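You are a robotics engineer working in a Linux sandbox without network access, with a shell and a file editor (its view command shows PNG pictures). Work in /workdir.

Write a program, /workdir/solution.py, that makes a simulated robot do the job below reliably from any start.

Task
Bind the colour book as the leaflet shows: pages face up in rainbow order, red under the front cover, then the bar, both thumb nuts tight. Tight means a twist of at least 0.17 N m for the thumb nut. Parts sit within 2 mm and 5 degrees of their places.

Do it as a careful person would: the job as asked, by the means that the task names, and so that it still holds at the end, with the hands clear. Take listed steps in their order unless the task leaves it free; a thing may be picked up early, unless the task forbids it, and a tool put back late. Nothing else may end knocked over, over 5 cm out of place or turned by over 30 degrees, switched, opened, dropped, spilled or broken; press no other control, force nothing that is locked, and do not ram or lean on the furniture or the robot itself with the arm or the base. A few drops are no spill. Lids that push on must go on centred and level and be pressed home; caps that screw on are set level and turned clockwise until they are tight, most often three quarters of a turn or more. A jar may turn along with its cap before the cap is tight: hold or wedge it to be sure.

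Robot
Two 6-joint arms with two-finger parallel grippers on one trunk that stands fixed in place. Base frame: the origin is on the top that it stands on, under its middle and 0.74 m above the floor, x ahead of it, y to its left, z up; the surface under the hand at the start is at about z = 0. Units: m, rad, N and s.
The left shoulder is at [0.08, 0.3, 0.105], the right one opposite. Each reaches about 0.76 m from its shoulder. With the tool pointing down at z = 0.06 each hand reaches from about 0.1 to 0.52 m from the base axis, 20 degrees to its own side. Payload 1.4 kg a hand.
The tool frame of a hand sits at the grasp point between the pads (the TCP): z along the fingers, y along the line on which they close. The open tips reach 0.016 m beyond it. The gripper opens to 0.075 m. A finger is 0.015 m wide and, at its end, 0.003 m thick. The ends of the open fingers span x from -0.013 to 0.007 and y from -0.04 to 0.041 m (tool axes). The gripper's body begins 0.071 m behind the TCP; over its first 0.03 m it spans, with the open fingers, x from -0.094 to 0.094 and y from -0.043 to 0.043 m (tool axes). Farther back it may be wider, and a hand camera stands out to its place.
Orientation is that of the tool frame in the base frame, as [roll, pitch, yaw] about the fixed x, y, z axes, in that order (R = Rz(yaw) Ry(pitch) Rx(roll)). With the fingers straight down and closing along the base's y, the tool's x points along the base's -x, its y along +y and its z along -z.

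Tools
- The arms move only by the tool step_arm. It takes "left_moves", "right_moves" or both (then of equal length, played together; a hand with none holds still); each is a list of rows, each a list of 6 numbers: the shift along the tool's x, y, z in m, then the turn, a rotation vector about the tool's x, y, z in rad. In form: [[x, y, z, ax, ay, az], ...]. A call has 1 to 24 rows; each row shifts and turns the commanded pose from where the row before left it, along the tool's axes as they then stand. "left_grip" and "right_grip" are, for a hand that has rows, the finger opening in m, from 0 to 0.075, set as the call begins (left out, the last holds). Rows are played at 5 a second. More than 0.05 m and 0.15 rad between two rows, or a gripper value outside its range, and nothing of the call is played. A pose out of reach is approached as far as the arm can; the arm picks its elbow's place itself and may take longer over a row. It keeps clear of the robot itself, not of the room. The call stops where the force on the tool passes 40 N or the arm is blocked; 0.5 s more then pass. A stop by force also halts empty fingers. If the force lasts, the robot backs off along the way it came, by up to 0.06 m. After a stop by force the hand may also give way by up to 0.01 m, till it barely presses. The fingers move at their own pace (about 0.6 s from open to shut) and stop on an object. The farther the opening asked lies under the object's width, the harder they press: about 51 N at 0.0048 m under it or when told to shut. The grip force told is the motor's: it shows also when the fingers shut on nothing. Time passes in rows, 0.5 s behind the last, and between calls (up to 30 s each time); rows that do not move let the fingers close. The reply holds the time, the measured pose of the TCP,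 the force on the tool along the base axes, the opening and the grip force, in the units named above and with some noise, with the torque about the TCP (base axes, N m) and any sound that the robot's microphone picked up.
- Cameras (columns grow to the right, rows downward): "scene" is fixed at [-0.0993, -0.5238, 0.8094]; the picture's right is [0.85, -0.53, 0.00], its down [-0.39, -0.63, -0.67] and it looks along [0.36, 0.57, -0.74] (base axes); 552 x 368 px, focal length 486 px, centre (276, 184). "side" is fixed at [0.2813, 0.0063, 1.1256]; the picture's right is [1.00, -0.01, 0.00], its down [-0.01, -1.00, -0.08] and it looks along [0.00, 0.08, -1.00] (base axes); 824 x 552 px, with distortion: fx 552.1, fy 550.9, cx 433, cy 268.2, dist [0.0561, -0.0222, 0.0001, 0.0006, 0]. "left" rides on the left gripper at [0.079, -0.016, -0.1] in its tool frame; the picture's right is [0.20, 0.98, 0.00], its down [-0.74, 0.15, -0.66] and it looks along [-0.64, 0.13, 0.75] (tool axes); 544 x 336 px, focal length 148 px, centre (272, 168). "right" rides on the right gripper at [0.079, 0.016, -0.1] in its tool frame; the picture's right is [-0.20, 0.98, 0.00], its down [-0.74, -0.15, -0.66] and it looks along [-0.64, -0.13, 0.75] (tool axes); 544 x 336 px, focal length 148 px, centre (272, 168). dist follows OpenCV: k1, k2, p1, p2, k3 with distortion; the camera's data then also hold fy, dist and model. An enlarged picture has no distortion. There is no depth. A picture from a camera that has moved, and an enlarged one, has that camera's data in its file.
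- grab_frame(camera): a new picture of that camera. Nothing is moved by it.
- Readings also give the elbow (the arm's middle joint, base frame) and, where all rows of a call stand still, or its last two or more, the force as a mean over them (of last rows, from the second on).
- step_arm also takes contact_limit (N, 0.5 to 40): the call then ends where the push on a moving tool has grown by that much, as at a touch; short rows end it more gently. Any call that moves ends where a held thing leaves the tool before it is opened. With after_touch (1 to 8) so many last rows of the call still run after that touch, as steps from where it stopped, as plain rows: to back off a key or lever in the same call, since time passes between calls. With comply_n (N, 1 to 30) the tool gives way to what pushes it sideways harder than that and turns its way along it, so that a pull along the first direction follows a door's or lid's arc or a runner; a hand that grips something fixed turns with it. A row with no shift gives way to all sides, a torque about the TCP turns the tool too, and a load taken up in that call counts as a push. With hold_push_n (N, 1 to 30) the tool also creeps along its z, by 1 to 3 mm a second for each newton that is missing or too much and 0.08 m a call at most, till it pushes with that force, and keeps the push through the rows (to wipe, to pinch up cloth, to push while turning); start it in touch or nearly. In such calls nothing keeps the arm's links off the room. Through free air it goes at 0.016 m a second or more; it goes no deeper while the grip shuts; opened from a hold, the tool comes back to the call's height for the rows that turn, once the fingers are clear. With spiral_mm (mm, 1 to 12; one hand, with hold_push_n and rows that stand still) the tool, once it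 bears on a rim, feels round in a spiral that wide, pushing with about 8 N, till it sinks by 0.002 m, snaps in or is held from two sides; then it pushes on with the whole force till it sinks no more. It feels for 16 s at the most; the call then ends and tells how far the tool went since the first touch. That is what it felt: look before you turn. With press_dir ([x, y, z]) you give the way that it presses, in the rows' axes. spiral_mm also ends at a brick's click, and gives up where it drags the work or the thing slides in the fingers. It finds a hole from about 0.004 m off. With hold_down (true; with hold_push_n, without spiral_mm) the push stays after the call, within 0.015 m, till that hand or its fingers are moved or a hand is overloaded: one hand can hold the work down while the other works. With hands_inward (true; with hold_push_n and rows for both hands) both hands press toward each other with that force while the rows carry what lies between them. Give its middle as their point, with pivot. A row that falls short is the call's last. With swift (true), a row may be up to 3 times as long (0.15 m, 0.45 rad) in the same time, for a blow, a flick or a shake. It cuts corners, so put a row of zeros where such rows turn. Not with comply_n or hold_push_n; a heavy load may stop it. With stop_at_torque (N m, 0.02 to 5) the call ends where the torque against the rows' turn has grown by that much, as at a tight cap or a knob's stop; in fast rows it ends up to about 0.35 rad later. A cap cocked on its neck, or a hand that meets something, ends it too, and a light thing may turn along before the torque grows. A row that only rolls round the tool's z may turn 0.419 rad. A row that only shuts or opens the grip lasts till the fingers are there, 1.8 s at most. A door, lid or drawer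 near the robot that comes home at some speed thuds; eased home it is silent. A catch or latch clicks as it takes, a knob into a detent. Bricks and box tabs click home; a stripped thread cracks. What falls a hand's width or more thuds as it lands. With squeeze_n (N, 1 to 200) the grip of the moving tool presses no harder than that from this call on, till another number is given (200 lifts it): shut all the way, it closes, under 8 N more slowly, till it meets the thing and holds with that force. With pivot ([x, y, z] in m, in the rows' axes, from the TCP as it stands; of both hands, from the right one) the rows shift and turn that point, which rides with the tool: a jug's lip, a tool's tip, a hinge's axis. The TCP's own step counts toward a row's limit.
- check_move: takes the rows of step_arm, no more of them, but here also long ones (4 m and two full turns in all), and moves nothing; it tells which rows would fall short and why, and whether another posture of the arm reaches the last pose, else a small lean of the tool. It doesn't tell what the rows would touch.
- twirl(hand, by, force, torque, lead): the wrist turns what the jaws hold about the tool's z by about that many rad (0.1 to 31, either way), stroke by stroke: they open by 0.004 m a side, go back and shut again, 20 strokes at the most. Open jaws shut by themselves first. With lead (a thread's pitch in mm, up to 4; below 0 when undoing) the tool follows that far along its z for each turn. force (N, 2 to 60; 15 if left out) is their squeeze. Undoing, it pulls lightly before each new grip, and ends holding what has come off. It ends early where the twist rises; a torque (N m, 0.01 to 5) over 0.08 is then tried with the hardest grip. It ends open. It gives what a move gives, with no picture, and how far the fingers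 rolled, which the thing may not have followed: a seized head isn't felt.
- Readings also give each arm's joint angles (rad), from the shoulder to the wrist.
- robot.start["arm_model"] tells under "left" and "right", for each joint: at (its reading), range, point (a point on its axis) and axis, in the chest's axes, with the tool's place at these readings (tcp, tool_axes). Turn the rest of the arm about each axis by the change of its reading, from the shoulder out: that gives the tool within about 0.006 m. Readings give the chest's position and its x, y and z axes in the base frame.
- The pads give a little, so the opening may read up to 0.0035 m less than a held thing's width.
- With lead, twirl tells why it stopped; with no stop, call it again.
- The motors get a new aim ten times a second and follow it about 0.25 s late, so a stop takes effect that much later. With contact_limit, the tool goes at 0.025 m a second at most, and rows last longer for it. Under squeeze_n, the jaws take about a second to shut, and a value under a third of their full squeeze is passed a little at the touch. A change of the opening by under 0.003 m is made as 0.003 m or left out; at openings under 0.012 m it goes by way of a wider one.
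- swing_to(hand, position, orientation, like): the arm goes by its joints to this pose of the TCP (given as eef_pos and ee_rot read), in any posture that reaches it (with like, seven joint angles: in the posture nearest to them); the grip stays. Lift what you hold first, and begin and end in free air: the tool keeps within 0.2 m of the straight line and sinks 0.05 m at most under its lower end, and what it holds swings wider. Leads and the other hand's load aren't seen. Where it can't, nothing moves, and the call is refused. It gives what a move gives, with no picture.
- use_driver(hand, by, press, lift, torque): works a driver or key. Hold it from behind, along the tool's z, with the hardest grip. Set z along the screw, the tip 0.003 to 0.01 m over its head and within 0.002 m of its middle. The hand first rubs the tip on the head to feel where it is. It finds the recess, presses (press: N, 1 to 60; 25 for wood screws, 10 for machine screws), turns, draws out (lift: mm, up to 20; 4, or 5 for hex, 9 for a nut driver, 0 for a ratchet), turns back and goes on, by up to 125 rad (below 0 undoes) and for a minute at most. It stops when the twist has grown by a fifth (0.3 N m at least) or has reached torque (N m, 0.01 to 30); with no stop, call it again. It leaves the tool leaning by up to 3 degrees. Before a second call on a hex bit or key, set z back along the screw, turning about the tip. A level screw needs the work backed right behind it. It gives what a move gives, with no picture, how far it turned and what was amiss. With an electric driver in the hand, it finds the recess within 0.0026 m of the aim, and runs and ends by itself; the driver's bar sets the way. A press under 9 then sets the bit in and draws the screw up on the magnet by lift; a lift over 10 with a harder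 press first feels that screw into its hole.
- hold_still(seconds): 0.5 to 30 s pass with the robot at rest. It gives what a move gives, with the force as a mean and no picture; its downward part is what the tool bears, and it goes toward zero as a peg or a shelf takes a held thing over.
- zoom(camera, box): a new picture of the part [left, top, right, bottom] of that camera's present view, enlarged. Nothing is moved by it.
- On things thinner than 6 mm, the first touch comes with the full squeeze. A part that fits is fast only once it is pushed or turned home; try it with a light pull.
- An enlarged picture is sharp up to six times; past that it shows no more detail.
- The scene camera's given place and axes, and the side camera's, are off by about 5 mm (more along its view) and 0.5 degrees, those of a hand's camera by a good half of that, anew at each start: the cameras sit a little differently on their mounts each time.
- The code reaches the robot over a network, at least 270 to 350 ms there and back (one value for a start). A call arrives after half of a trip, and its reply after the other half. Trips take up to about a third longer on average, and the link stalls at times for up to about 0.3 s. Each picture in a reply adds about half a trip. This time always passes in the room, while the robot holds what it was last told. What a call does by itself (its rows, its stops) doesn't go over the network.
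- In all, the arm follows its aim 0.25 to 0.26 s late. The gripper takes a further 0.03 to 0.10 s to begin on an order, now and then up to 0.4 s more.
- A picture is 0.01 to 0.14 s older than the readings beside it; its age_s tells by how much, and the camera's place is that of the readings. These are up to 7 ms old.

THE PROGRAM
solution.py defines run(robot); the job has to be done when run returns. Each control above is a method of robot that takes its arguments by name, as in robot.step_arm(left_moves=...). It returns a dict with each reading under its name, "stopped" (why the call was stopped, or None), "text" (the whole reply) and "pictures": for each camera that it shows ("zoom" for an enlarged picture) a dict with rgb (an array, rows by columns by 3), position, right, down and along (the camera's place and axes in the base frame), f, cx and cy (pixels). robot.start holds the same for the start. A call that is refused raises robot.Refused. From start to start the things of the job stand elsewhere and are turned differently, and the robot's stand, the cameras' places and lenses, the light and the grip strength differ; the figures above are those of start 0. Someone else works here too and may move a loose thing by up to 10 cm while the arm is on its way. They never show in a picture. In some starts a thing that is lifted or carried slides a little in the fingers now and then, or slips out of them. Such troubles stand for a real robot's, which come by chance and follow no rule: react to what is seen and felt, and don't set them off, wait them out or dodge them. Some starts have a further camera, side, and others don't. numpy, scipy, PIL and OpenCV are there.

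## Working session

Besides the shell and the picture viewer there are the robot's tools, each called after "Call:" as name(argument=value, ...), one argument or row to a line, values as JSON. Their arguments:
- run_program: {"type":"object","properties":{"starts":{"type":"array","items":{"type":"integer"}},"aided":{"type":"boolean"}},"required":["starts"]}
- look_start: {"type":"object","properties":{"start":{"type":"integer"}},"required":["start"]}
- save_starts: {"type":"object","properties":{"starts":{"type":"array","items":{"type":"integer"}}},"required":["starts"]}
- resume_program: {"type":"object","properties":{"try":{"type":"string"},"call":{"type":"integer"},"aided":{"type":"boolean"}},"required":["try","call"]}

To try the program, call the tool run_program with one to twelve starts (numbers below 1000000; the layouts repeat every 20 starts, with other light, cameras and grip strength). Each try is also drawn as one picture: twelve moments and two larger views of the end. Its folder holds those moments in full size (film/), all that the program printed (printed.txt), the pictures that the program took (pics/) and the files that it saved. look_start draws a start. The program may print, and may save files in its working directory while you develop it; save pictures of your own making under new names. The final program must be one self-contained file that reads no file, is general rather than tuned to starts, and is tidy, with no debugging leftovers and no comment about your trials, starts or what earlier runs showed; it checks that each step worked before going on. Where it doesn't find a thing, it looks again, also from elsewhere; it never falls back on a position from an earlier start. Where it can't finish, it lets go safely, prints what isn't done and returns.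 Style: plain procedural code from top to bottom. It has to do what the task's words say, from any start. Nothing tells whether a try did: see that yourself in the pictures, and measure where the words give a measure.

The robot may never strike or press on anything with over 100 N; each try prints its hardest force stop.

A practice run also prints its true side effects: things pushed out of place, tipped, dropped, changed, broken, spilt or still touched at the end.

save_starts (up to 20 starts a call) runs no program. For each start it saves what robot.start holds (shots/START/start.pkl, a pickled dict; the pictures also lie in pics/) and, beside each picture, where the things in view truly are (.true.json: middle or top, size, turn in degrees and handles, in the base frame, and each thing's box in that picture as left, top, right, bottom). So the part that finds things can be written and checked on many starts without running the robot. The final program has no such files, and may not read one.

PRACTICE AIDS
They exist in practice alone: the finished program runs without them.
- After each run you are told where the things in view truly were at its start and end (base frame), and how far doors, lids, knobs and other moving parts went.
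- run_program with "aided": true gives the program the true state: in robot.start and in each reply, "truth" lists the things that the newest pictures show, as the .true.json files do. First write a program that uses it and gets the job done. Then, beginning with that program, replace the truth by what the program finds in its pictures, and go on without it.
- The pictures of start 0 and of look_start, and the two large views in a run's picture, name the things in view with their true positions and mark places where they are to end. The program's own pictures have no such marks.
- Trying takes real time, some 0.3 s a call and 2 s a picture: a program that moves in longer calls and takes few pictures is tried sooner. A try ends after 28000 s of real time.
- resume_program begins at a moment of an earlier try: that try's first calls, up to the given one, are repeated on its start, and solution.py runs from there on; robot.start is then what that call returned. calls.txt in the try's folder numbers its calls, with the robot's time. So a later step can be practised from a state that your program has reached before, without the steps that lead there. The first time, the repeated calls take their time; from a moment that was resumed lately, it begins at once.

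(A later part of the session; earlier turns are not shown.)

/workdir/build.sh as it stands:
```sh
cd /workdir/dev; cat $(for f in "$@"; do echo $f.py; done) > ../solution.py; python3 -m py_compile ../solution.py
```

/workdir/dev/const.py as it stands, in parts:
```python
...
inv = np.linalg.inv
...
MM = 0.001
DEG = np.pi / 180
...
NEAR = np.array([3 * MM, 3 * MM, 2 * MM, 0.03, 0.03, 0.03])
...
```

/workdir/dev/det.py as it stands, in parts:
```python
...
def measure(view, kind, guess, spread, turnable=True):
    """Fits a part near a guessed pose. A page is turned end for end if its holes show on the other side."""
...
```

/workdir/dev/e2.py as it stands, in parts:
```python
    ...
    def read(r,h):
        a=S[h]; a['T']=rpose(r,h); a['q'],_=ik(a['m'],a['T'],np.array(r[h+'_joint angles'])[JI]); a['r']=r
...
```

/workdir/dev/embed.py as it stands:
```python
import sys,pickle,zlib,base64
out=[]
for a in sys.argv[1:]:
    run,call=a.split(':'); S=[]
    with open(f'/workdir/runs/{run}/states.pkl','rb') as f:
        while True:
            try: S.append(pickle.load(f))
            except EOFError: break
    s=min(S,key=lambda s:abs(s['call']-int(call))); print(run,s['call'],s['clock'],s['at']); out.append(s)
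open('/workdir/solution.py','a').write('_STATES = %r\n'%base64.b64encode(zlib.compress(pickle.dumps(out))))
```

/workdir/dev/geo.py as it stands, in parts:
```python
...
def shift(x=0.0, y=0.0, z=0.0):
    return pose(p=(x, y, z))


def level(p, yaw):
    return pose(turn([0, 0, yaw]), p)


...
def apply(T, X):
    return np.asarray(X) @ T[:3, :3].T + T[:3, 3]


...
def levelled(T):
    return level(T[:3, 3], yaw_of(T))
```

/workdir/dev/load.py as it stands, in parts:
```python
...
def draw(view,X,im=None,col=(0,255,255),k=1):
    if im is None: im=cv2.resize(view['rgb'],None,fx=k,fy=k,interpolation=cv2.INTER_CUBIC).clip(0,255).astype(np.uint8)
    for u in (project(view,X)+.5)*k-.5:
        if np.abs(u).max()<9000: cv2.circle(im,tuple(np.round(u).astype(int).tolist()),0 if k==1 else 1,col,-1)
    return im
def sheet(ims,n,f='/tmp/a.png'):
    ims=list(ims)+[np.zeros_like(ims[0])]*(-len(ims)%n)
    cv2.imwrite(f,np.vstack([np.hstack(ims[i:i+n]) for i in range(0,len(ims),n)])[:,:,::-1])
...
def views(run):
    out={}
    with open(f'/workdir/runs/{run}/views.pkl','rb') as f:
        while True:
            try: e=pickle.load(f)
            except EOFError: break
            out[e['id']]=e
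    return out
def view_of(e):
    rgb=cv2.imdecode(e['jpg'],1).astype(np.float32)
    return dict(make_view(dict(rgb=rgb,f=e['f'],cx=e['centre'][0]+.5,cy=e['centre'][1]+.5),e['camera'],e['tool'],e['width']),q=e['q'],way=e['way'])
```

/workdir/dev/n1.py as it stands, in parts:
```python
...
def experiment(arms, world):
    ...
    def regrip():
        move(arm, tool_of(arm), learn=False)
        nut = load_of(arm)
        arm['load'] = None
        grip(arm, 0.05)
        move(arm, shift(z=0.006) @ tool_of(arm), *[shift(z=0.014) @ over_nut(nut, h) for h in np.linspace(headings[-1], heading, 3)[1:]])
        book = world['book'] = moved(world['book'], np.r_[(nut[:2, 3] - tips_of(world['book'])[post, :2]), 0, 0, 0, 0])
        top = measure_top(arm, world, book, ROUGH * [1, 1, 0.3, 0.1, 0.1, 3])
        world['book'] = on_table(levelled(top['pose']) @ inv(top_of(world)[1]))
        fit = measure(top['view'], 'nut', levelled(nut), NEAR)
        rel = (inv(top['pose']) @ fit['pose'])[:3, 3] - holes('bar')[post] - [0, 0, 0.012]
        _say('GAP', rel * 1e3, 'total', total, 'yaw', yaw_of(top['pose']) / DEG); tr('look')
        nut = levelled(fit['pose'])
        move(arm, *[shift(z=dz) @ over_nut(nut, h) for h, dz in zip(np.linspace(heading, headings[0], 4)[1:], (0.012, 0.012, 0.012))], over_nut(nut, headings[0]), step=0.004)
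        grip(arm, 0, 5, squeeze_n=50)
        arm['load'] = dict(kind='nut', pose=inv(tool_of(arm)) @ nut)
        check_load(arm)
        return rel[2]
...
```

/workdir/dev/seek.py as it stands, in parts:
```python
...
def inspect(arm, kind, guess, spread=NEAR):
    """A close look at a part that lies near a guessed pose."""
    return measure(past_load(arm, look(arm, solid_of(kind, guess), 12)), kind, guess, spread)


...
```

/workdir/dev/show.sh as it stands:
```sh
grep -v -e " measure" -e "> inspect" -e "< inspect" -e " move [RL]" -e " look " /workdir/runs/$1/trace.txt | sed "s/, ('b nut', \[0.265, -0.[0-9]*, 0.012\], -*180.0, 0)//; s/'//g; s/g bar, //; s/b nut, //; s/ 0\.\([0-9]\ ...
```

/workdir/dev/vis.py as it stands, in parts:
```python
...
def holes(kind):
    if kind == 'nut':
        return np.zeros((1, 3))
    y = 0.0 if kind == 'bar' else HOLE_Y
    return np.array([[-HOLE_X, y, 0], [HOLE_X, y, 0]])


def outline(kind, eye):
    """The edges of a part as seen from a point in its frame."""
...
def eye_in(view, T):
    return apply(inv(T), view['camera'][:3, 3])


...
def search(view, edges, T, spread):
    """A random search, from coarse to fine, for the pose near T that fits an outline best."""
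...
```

```bash
cd /workdir; grep -e "measure v" runs/023_start3/trace.txt | sed 's/\[ *[0-9. ]*\] = /=/' | cut -c1-190 | tail -n 8; cat > /tmp/t1.py <<'E'
exec(open('/workdir/dev/load.py').read())
import re
V=views('023_start3'); T=open('/workdir/runs/023_start3/trace.txt').read(); ims=[]
for i in re.findall(r'\n +(\d+) +\d+ +GAP',T):
    i=int(i); v=view_of(V[i]); m=re.search(r'measure v%d bar .*fit\[bar \((\S+) (\S+) (\S+) y(\S+)'%i,T)
    g=level(np.array([float(m[k]) for k in (1,2,3)])*MM,float(m[4])*DEG)
    f=measure(v,'nut',g@shift(.048,0,.015),np.array([.7*MM,.7*MM,2*MM,.01,.01,0]))
    print(i,(inv(g)@f['pose'])[:3,3]*1e3-[48,0,12],f['sides'])
    ims.append(draw(v,apply(f['pose'],outline('nut',eye_in(v,f['pose']))[:,:3])))
sheet(ims[:6:2]+ims[-1:],2)
E
python3 /tmp/t1.py
```

```text
 858  1245    measure v858 bar (345.7 6.9 38.0 y-91.3 t0.0) =fit[bar (347.5 6.5 37.9 y-91.3 t0.1) s[0.98, 0.99, 0.99, 0.99] h0.35 hs0.62 c(30 0.58 0.95)] 
 858  1245    measure v858 nut (344.6 -41.1 53.5 y-76.0 t0.0) =fit[nut (344.6 -41.1 53.5 y-76.0 t0.0) s[] h0.00 hs0.00 c(0 0.00 0.00)] 
 862  1256    measure v862 nut (344.4 -41.2 53.4 y-75.9 t0.1) =fit[nut (345.8 -41.1 53.2 y-77.9 t0.4) s[0.98, 0.99] h0.27 hs0.95 c(43 0.97 0.31)] 
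 868  1272    measure v868 bar (346.7 6.1 38.0 y-91.3 t0.0) =fit[bar (347.5 6.7 38.0 y-91.5 t0.1) s[0.98, 0.99, 0.99, 0.99] h0.35 hs0.77 c(31 0.60 0.92)] 
 868  1272    measure v868 nut (345.6 -41.9 53.0 y62.3 t0.0) =fit[nut (342.4 -42.4 52.4 y62.3 t0.2) s[0.56] h0.00 hs0.00 c(0 0.00 0.00)] 
 872  1283    measure v872 nut (342.3 -42.5 52.2 y62.3 t0.1) =fit[nut (344.9 -41.4 52.6 y60.1 t0.4) s[0.95, 0.98] h0.36 hs0.94 c(42 0.98 0.30)] 
 878  1300    measure v878 bar (345.6 6.5 38.0 y-91.5 t0.0) =fit[bar (347.7 6.2 38.3 y-91.8 t0.1) s[0.98, 0.99, 0.99, 0.99] h0.34 hs0.58 c(30 0.59 0.87)] 
 878  1300    measure v878 nut (344.4 -41.5 52.3 y-159.4 t0.0) =fit[nut (340.3 -39.9 51.3 y-164.9 t0.1) s[0.45] h0.00 hs0.00 c(0 0.00 0.00)] 
828 [0.155 0.71  4.958] [0.9858099818229675, 0.9884336590766907]
838 [0.752 0.322 4.402] [0.9837666153907776, 0.9910999536514282]
848 [0.46  0.214 3.924] [0.9863067269325256, 0.9899853467941284]
858 [0.331 0.179 3.297] [0.9849886298179626, 0.9918922185897827]
868 [0.282 0.26  2.663] [0.9832232594490051, 0.9890114068984985]
878 [ 0.628 -0.05   1.626] [0.9820187091827393, 0.9884657263755798]
```

```bash
cd /workdir; python3 - <<'E'
p='dev/n1.py'; s=open(p).read()
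s=s.replace("fit = measure(top['view'], 'nut', levelled(nut), NEAR)","fit = inspect(arm, 'nut', levelled(top['pose']) @ shift(*holes('bar')[post]) @ shift(z=0.015), np.array([MM, MM, 2 * MM, 0.01, 0.01, 0]))")
open(p,'w').write(s)
E
sh build.sh const geo vis det arm seek hand n1 trace; python3 dev/embed.py 017_start3:790
```

```text
017_start3 790 1107.5 end
```

Call:
resume_program(
  try="017_start3",
  call=790,
  aided=true,
)

```text
start 3: the program ran to its end; ended at 1526 s after 210 calls; force stops 0; side effects: none; picture: runs/024_start3/film.png
truly, at the start (base frame, m): back cover middle [0.337, 0.001, 0.024], turned -90.0 degrees; pink page middle [0.354, 0.223, 0.016], turned 1.0 degrees; purple page middle [0.39, -0.411, 0.016], turned 0.0 degrees; blue page middle [0.39, -0.159, 0.016], turned 0.0 degrees; green page middle [0.349, 0.391, 0.016], turned 1.0 degrees; yellow page middle [0.356, 0.139, 0.016], turned 1.0 degrees; orange page middle [0.39, -0.327, 0.016], turned 0.0 degrees; red page middle [0.351, 0.307, 0.016], turned 1.0 degrees; front cover middle [0.39, -0.243, 0.016], turned 0.0 degrees; binding bar middle [0.229, 0.212, 0.01], turned -89.0 degrees; thumb nut middle [0.265, -0.175, 0.012], turned 180.0 degrees; thumb nut middle [0.265, -0.245, 0.012], turned 180.0 degrees; right page board middle [0.35, -0.285, 0.007], turned -90.0 degrees; left page board middle [0.313, 0.264, 0.007], turned -89.0 degrees; blue t-shirt middle [0.611, 0.389, 0.036], its own corners (two of the hem, then the upper outer ends) [[0.532, 0.385, 0.005], [0.604, 0.393, 0.005], [0.66, 0.291, 0.005], [0.556, 0.466, 0.005]], the middle of its top edge [0.695, 0.367, 0.009], 21% lying open; washing basket middle [0.608, 0.38, 0.03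], turned -90.0 degrees
truly, at the end (base frame, m): back cover middle [0.328, 0.009, 0.024], turned -99.0 degrees; pink page middle [0.328, 0.009, 0.006], turned -99.0 degrees; purple page middle [0.328, 0.009, 0.009], turned -99.0 degrees; blue page middle [0.328, 0.009, 0.012], turned -99.0 degrees; green page middle [0.328, 0.008, 0.015], turned -99.0 degrees; yellow page middle [0.328, 0.009, 0.018], turned -99.0 degrees; orange page middle [0.328, 0.009, 0.021], turned -99.0 degrees; red page middle [0.328, 0.009, 0.024], turned -99.0 degrees; front cover middle [0.328, 0.009, 0.028], turned -99.0 degrees; binding bar middle [0.346, 0.006, 0.034], turned -99.0 degrees; thumb nut middle [0.265, -0.175, 0.012], turned 180.0 degrees; thumb nut middle [0.338, -0.042, 0.044], turned 82.0 degrees; left page board middle [0.313, 0.264, 0.007], turned -89.0 degrees; colour book leaflet middle [0.592, -0.047, 0.133], turned -91.0 degrees; right page board middle [0.35, -0.285, 0.007], turned -90.0 degrees; blue t-shirt middle [0.611, 0.389, 0.036], its own corners (two of the hem, then the upper outer ends) [[0.532, 0.385, 0.005], [0.604, 0.393, 0.005], [0.66, 0.291, 0.005], [0.556, 0.466, 0.005]], the middle of its top edge [0.695, 0.367, 0.009], 21% lying open
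```

```bash
cd /workdir; sh dev/show.sh 024_start3 27
```

```text
 1147 CL (-1.3 -0.3 -7.4 y-79.6 t1.2) w23.2 z [43.7] 
 1147 M [-0.1 -0.1 -4.3]
 1147 down [([0.348, .011, .034], -89.0, 1), ([0.35, -0.037, .05], 154.0, 1)] [0 0 0]
 1158 GAP [0.1 .5 5.3] total .9822767823966015 yaw -88.88440121742661
 1170 CL (0.8 -0.4 -4.6 y131.5 t0.6) w23.0 z [43.6] 
 1179 stroke [([0.348, .011, .033], -89.0, 0), ([0.35, -0.037, .049], -133.0, 0)] [ 17. -12. 11.] [ 6. 23.8 40.4 -0.5 56.1 16.3] [ 6.1 2.3 10.1] (348.9 -35.1 58.2 y113.2 t0.2)
 1186 GAP [0.1 .6 4.6] total 4.8220011367841265 yaw -89.05302313142495
 1198 CL (1.2 -0.4 -5.2 y112.4 t0.5) w23.0 z [42.5] 
 1208 stroke [([0.349, .011, .033], -89.0, 0), ([0.35, -0.036, .048], 2.0, 0)] [-7. 13. 11.] [ 6.3 26.4 36.6 2.9 49.7 11.2] [ 4.8 1.9 10. ] (348.7 -34.3 57.8 y113.0 t0.7)
 1214 GAP [0. .6 4.1] total 8.661725491171651 yaw -89.18477378125142
 1226 CL (-0.3 -0.4 -7.6 y118.7 t0.8) w22.8 z [42.] 
 1236 stroke [([0.349, .013, .033], -89.0, 0), ([0.35, -0.035, .047], 137.0, 0)] [ 4. -3. 12.] [ 7.4 26.8 39. 1.3 51.6 19.1] [ 5.8 3.2 10.7] (349.6 -34.7 59.9 y113.5 t0.8)
 1242 GAP [1. .1 3.3] total 12.501449845559176 yaw -88.75423760403939
 1254 CL (0.2 -0.3 -7.5 y126.9 t0.5) w23.0 z [41.4] 
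 1264 stroke [([0.349, .014, .033], -89.0, 0), ([0.35, -0.034, .047], -87.0, 0)] [-5. -6. 13.] [10.6 24.6 39.8 .6 40. 18.5] [ 7.1 3. 10.9] (350.8 -34.1 59.1 y113.1 t0.2)
 1270 GAP [0.3 .4 2.9] total 16.3411741999467 yaw -88.88930283128613
 1282 CL (-0.1 -0.3 -7.6 y134.5 t0.8) w23.2 z [40.7] 
 1292 stroke [([0.349, .014, .034], -89.0, 0), ([0.351, -0.034, .046], 49.0, 0)] [ 7. -5. 11.] [ 5.6 24.7 42.8 -3.1 46.9 18.2] [3.6 2.8 9.7] (350.1 -33.0 58.7 y113.4 t1.0)
 1298 GAP [0.1 .5 1.8] total 20.180898554334224 yaw -88.90599496593444
 1310 CL (-0.8 -0.3 -5.3 y113.7 t1.0) w23.0 z [40.3] 
 1320 stroke [([0.35, .014, .034], -89.0, 0), ([0.351, -0.034, .046], -178.0, 0)] [ 6. -5. 15.] [ 8.7 21.5 44.2 -3.3 52. 17.4] [6. 2.3 9.8] (350.5 -33.5 55.5 y113.2 t0.9)
 1326 GAP [0.1 .4 1.1] total 24.020622908721748 yaw -89.11505693532547
 1338 CL (0.5 -0.3 -6.9 y119.3 t0.6) w23.0 z [39.3] 
 1341 step 24.3 [([0.35, .014, .034], -89.0, 0), ([0.351, -0.033, .045], 161.0, 0)] [-9. -4. 13.] [ 7.1 99.3 59.9 4.8 -90.5 15.3] [-1.1 -4.3 17.8] (348.5 -30.0 55.5 y-44.1 t1.5)
 1343 step 24.6 [([0.35, .014, .034], -89.0, 0), ([0.351, -0.033, .045], 143.0, 0)] [9. 0. 9.] [-11.3 97.1 56.8 -16.6 -66.4 14.9] [-1.8 -0.5 18. ] (348.8 -29.2 55.0 y-61.0 t1.3)
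 1345 step 24.9 [([0.35, .014, .034], -89.0, 0), ([0.351, -0.033, .045], 125.0, 0)] [ 2. -7. 11.] [-11.7 99.1 50.1 -33.5 -74.4 15.2] [-4.3 -3.4 17. ] (349.2 -29.1 54.8 y-78.1 t1.0)
 1345 CL (-0.2 -0.4 -6.1 y113.1 t0.7) w22.4 z [36.7] 
 1348 step 25.2 [([0.35, .014, .034], -89.0, 0), ([0.351, -0.033, .045], 108.0, 0)] [-18. -7. 9.] [-10.7 100.9 45.4 -48.9 -77.6 15.9] [-5.6 -3.9 17.2] (349.9 -29.7 54.8 y-95.3 t0.8)
 1350 step 25.5 [([0.35, .014, .034], -89.0, 0), ([0.351, -0.033, .045], 91.0, 0)] [ 8. -20. 12.] [ -8.1 97.2 49.1 -66.3 -53.8 18.2] [-5.7 -5.7 16.1] (350.2 -29.8 54.6 y-112.5 t0.9)
 1352 step 25.8 [([0.35, .014, .034], -89.0, 0), ([0.35, -0.034, .045], 73.0, 0)] [-19. 8. 12.] [ -7.2 67.4 33.8 -73.3 -31.9 18.8] [-3.4 -2.4 12.5] (350.5 -30.1 55.2 y-129.6 t0.3)
 1352 CL (-0.2 -0.4 -5.8 y112.9 t0.3) w22.4 z [37.4] 
 1354 step 26.1 [([0.35, .014, .034], -89.0, 0), ([0.35, -0.034, .045], 56.0, 0)] [-13. 15. 11.] [ -6.1 73.4 56.6 -54. 3.5 15.7] [ 6.9 6.6 19.2] (350.7 -31.1 55.1 y-147.1 t0.2)
 1356 step 26.4 [([0.349, .014, .034], -89.0, 0), ([0.35, -0.034, .045], 39.0, 0)] [-4. -8. 11.] [ -4.9 71.6 59. -62.9 11.9 18.7] [ 4.9 4.6 19.2] (351.0 -31.3 54.9 y-164.1 t0.3)
 1358 step 26.7 [([0.349, .014, .034], -89.0, 0), ([0.35, -0.034, .045], 22.0, 0)] [-8. -1. 8.] [ -4.4 70.9 60.2 -68. 31.4 19. ] [ 4.5 4.4 19.6] (350.5 -32.2 54.8 y178.7 t0.1)
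 1358 CL (-0.1 -0.3 -5.6 y112.8 t0.9) w22.4 z [37.1] 
 1361 step 27.0 [([0.349, .014, .034], -90.0, 0), ([0.35, -0.033, .045], 4.0, 0)] [-14. 11. 9.] [ -3.5 71.3 60.3 -50.7 49.2 17.5] [ 5.7 3.7 18.9] (350.2 -32.6 54.7 y161.4 t0.2)
 1363 step 27.3 [([0.349, .014, .034], -90.0, 0), ([0.35, -0.033, .045], -13.0, 0)] [ 12. -15. 11.] [ -3.9 68.3 66.1 -32.6 61.9 20. ] [ 3.4 1.3 17.5] (349.9 -32.6 54.4 y144.3 t0.2)
 1365 step 27.6 [([0.349, .014, .034], -90.0, 0), ([0.35, -0.033, .045], -31.0, 0)] [ 0. -10. 16.] [-4.4 74.6 58.5 -1.2 67.6 12.5] [ 2.2 1.3 17.5] (349.0 -32.9 54.1 y126.8 t0.3)
 1365 CL (-0.1 -0.3 -5.3 y112.7 t0.9) w22.4 z [36.9] 
 1372 GAP [-0.1 .4 .6] total 27.620622908721757 yaw -89.71437747214189
 1384 CL (0.6 -0.3 -3.8 y111.7 t1.1) w23.8 z [38.8] 
 1387 step 27.9 [([0.349, .014, .034], -90.0, 0), ([0.349, -0.034, .045], -48.0, 0)] [-13. 1. 12.] [ 8.6 102.5 54.6 9.1 -88.4 19.1] [-0.3 -5.1 17.2] (347.4 -31.5 52.2 y-44.1 t1.5)
 1389 step 28.2 [([0.349, .014, .034], -90.0, 0), ([0.349, -0.034, .045], -66.0, 0)] [14. 5. 9.] [ -9.9 102.8 48.3 -8.2 -64.2 15. ] [-5.6 -3.9 17. ] (347.6 -30.8 51.7 y-61.2 t0.9)
 1391 step 28.5 [([0.349, .014, .034], -90.0, 0), ([0.349, -0.034, .045], -83.0, 0)] [ 7. -10. 10.] [-10.7 100.2 48.4 -31.6 -71.3 15.9] [-5.2 -3.5 16.9] (347.6 -30.6 51.4 y-78.3 t0.8)
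 1391 CL (0.5 -0.3 -3.2 y110.9 t0.4) w23.8 z [36.] 
 1394 step 28.8 [([0.349, .014, .034], -90.0, 0), ([0.349, -0.034, .045], -100.0, 0)] [-6. -6. 12.] [ -9.7 100.2 45.9 -48.7 -57.2 14.7] [-6. -4. 17.7] (347.8 -31.0 51.4 y-95.6 t0.7)
 1396 step 29.1 [([0.349, .014, .034], -90.0, 0), ([0.349, -0.034, .045], -117.0, 0)] [-11. 11. 7.] [ -9.7 99.8 45.2 -61.1 -38.4 19.4] [-4.8 -3.9 17.7] (348.1 -30.8 51.4 y-112.5 t0.5)
 1398 step 29.4 [([0.349, .014, .034], -90.0, 0), ([0.349, -0.034, .045], -135.0, 0)] [ 3. 2. 14.] [ -8.2 84.2 40. -65.1 -17. 16.6] [-4.4 -4.2 14.9] (348.2 -31.3 51.8 y-129.9 t0.3)
 1398 CL (0.5 -0.4 -3.1 y110.7 t0.4) w23.8 z [36.4] 
 1400 step 29.7 [([0.349, .014, .034], -90.0, 0), ([0.349, -0.034, .045], -152.0, 0)] [-7. 21. 11.] [ -8. 71.3 59.6 -83.2 4. 18.6] [ 5.1 5.8 20.2] (347.8 -32.2 51.9 y-146.9 t0.3)
 1402 step 30.0 [([0.349, .014, .034], -90.0, 0), ([0.349, -0.034, .045], -169.0, 0)] [-27. 10. 12.] [ -5.7 71.6 58.8 -76.4 10. 16.6] [ 5.4 5. 19.6] (348.5 -32.7 51.7 y-164.4 t0.5)
 1404 step 30.3 [([0.349, .014, .034], -90.0, 0), ([0.349, -0.034, .044], 173.0, 0)] [-8. 3. 13.] [ -5.1 69.1 62.4 -67.1 30.6 19.1] [ 4.6 3.9 19.2] (348.6 -32.9 51.4 y178.6 t0.5)
 1404 CL (0.6 -0.3 -2.8 y110.2 t1.0) w23.8 z [36.6] 
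 1407 step 30.6 [([0.349, .014, .034], -90.0, 0), ([0.349, -0.034, .044], 155.0, 0)] [-17. 16. 12.] [ -3.7 71.7 59.5 -49.5 49.6 12.1] [ 2.4 2.8 17.6] (348.1 -33.2 51.4 y160.9 t0.5)
 1409 step 30.9 [([0.349, .014, .034], -90.0, 0), ([0.349, -0.034, .044], 138.0, 0)] [18. 0. 12.] [ -3.6 66.5 67. -33. 76.7 16. ] [ 3.8 2.5 18.6] (348.1 -33.3 50.8 y143.9 t0.5)
 1411 step 31.2 [([0.349, .014, .034], -90.0, 0), ([0.348, -0.034, .044], 121.0, 0)] [-3. 5. 14.] [ -4.5 67.2 69.8 -10.7 81.4 16.1] [ 3.4 3.1 17.9] (347.6 -33.4 51.0 y126.8 t0.7)
 1411 CL (0.6 -0.3 -2.6 y109.7 t1.0) w23.8 z [36.2] 
 1418 GAP [-0. .8 0. ] total 31.220622908721765 yaw -92.68095715618178
 1430 CL (0.1 -0.3 -7.4 y107.5 t0.6) w23.4 z [38.4] 
 1433 step 31.5 [([0.346, .01, .034], -93.0, 0), ([0.344, -0.038, .044], 111.0, 0)] [ 16. -13. 8.] [ 7. 96.3 54.9 9.1 -89.4 14.8] [-2.6 -4.7 17.1] (341.6 -34.8 53.6 y-44.2 t1.5)
 1435 step 31.8 [([0.346, .01, .034], -93.0, 0), ([0.344, -0.038, .044], 95.0, 0)] [16. 3. 12.] [ -9. 95.1 52.3 -13.2 -59.3 15.7] [-4. -3.1 16.3] (341.9 -33.8 53.4 y-61.2 t1.3)
 1437 step 32.1 [([0.346, .01, .034], -93.0, 0), ([0.344, -0.038, .044], 78.0, 0)] [-13. 13. 10.] [-11.7 97.2 45.4 -30.7 -55.4 18.6] [-4. -2.9 17.5] (342.1 -33.5 53.2 y-78.0 t1.0)
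 1437 CL (-0.7 -0.3 -5.5 y117.5 t0.7) w22.2 z [35.6] 
 1440 step 32.4 [([0.346, .009, .034], -93.0, 0), ([0.344, -0.038, .044], 61.0, 0)] [ 6. -6. 11.] [-11.3 94.9 45.7 -49.6 -57.2 12.7] [-5. -5.4 17. ] (342.6 -33.5 53.0 y-95.6 t0.9)
 1442 step 32.7 [([0.346, .009, .034], -93.0, 0), ([0.344, -0.038, .044], 44.0, 0)] [ 9. -9. 8.] [-10. 95.8 41.7 -59.5 -38.4 12.6] [-5.6 -3.4 16.7] (343.2 -33.8 52.7 y-112.8 t0.7)
 1444 step 33.0 [([0.346, .009, .034], -93.0, 0), ([0.344, -0.038, .044], 27.0, 0)] [-13. -8. 12.] [ -7.7 63.6 32.6 -59.6 -32.4 18.6] [-5.7 -5.2 9.9] (344.2 -34.7 53.5 y-129.8 t0.3)
 1444 CL (-0.7 -0.4 -5.1 y118.4 t0.2) w22.2 z [36.5] 
 1446 step 33.3 [([0.346, .009, .034], -93.0, 0), ([0.343, -0.038, .044], 10.0, 0)] [-24. 8. 10.] [ -6.9 64.2 61.4 -59.7 -8.6 15.2] [ 6.8 5.5 18.5] (344.1 -35.1 53.3 y-147.2 t0.3)
 1448 step 33.6 [([0.346, .009, .034], -93.0, 0), ([0.343, -0.038, .044], -7.0, 0)] [13. -6. 14.] [ -6.2 63.9 62.6 -82.3 23.3 15.6] [ 4.2 4.2 19.4] (344.5 -36.5 53.4 y-164.4 t0.2)
 1451 step 33.9 [([0.345, .009, .034], -93.0, 0), ([0.343, -0.038, .044], -25.0, 0)] [-9. 12. 12.] [ -5.4 66.2 58.8 -66.4 29.5 16.3] [ 5.1 3.3 18.1] (344.6 -36.9 53.1 y178.4 t0.2)
 1451 CL (-0.8 -0.3 -4.9 y118.4 t0.7) w22.2 z [36.2] 
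 1453 step 34.2 [([0.345, .009, .034], -93.0, 0), ([0.343, -0.038, .044], -42.0, 0)] [-3. 10. 11.] [ -4.9 65.4 61. -51.5 47.2 18.4] [ 4.8 2.3 18.9] (344.2 -37.4 53.0 y161.4 t0.2)
 1455 step 34.5 [([0.345, .01, .034], -93.0, 0), ([0.343, -0.038, .044], -59.0, 0)] [ 2. 4. 15.] [ -4.2 62.8 64.6 -34.3 60.6 13. ] [ 4.7 3.8 18. ] (343.5 -38.0 52.5 y143.8 t0.4)
 1457 step 34.8 [([0.345, .01, .034], -93.0, 0), ([0.343, -0.038, .044], -76.0, 0)] [ 3. -8. 11.] [-4.4 67.3 60.3 -3.6 68.1 14.7] [ 2.9 2.2 17.7] (342.8 -38.1 52.4 y126.8 t0.3)
 1457 CL (-0.8 -0.4 -4.6 y118.1 t0.6) w22.2 z [35.7] 
 1464 GAP [ 0. .7 -0.5] total 34.82062290872174 yaw -93.40605049566297
 1476 CL (-0.1 -0.3 -5.6 y117.4 t0.7) w23.8 z [38.1] 
 1479 step 35.1 [([0.345, .01, .034], -93.0, 0), ([0.343, -0.038, .044], -94.0, 0)] [ 13. -19. 9.] [ 6.8 98.3 55.1 8.1 -90. 12.6] [-1.8 -5.2 17.4] (340.9 -35.1 52.6 y-44.3 t1.4)
 1481 step 35.4 [([0.345, .01, .034], -93.0, 0), ([0.343, -0.038, .044], -111.0, 0)] [-1. 17. 9.] [-10.2 99.2 48.5 -11.6 -61.8 18.7] [-3.2 -3.1 18.8] (340.9 -34.0 52.2 y-60.9 t1.1)
 1483 step 35.7 [([0.345, .01, .034], -93.0, 0), ([0.343, -0.038, .044], -128.0, 0)] [-10. 17. 9.] [-11.5 98.4 47. -35.2 -55.8 19.2] [-3.8 -3. 17.4] (341.2 -34.1 52.3 y-78.0 t1.1)
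 1483 CL (-0.2 -0.3 -5.1 y116.8 t0.8) w23.8 z [35.1] 
 1486 step 36.0 [([0.346, .01, .034], -93.0, 0), ([0.343, -0.038, .044], -146.0, 0)] [ 0. -2. 10.] [-11.3 99.2 42.6 -49.7 -57.5 15.1] [-6.2 -4.2 17.8] (341.6 -34.2 52.0 y-95.4 t0.8)
 1488 step 36.3 [([0.346, .01, .034], -93.0, 0), ([0.343, -0.038, .044], -163.0, 0)] [-19. -2. 11.] [ -9. 101. 39.1 -61.7 -51.8 17. ] [-3.9 -3.4 17.7] (342.1 -34.8 52.3 y-112.6 t0.7)
 1490 step 36.6 [([0.346, .01, .034], -93.0, 0), ([0.343, -0.038, .044], -180.0, 0)] [ 7. -13. 18.] [ -8.5 96.9 42.5 -73.3 -16.8 21.2] [-6.8 -5.3 16.7] (342.6 -35.5 51.9 y-129.5 t0.8)
 1490 CL (-0.2 -0.3 -4.8 y116.5 t0.3) w23.8 z [35.1] 
 1492 step 36.9 [([0.346, .01, .034], -94.0, 0), ([0.342, -0.039, .043], 163.0, 0)] [-11. 11. 24.] [ -9.9 69. 59.3 -86.9 2.1 29.5] [ 3.3 4.2 18.6] (342.6 -36.4 52.7 y-146.1 t0.1)
 1494 step 37.2 [([0.346, .01, .034], -94.0, 0), ([0.342, -0.039, .043], 147.0, 0)] [ 5. -1. 31.] [ -9. 69.5 57.9 -79.1 12.6 37.3] [ 4.9 4.6 19.5] (342.5 -36.7 52.4 y-162.9 t0.2)
 1497 step 37.5 [([0.349, .01, .034], -97.0, 0), ([0.343, -0.038, .043], 132.0, 0)] [12. -5. 42.] [ -8.7 68.5 60.5 -64.2 31.4 49.4] [ 3.8 2.5 18.4] (343.4 -37.1 52.3 y-179.4 t0.4)
 1497 CL (0.0 -0.3 -4.5 y118.4 t0.9) w23.8 z [35.6] 
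 1499 step 37.8 [([0.349, .01, .034], -97.0, 0), ([0.343, -0.038, .043], 118.0, 0)] [-16. 15. 15.] [ -5.6 69.2 54.3 -43.9 50.2 16.2] [ 4.8 4.9 18.5] (342.9 -37.4 50.8 y161.3 t0.3)
 1501 step 38.1 [([0.349, .01, .034], -97.0, 0), ([0.343, -0.038, .043], 101.0, 0)] [-13. 10. 12.] [ -6.1 67.3 59.2 -26.4 60.9 14.5] [ 4.3 3.7 19.7] (342.4 -37.8 50.8 y144.1 t0.3)
 1503 step 38.4 [([0.349, .01, .034], -98.0, 1), ([0.343, -0.038, .043], 84.0, 0)] [-24. 13. 13.] [-6.4 63.7 66.1 -6.1 66.7 14.2] [ 3.8 4.6 18.2] (342.1 -38.0 50.5 y126.9 t0.4)
 1503 CL (0.1 -0.3 -3.1 y124.1 t0.8) w23.8 z [35.3] 
 1511 GAP [ .7 -0. -0.6] total 38.420622908721704 yaw -99.11945700513796
 1522 CL (0.2 -0.3 -6.0 y122.1 t0.6) w22.6 z [37.5] 
 1526 end [([0.346, .006, .034], -99.0, 0), ([0.338, -0.042, .044], 82.0, 0)] [ 7. -10. 2.]
```

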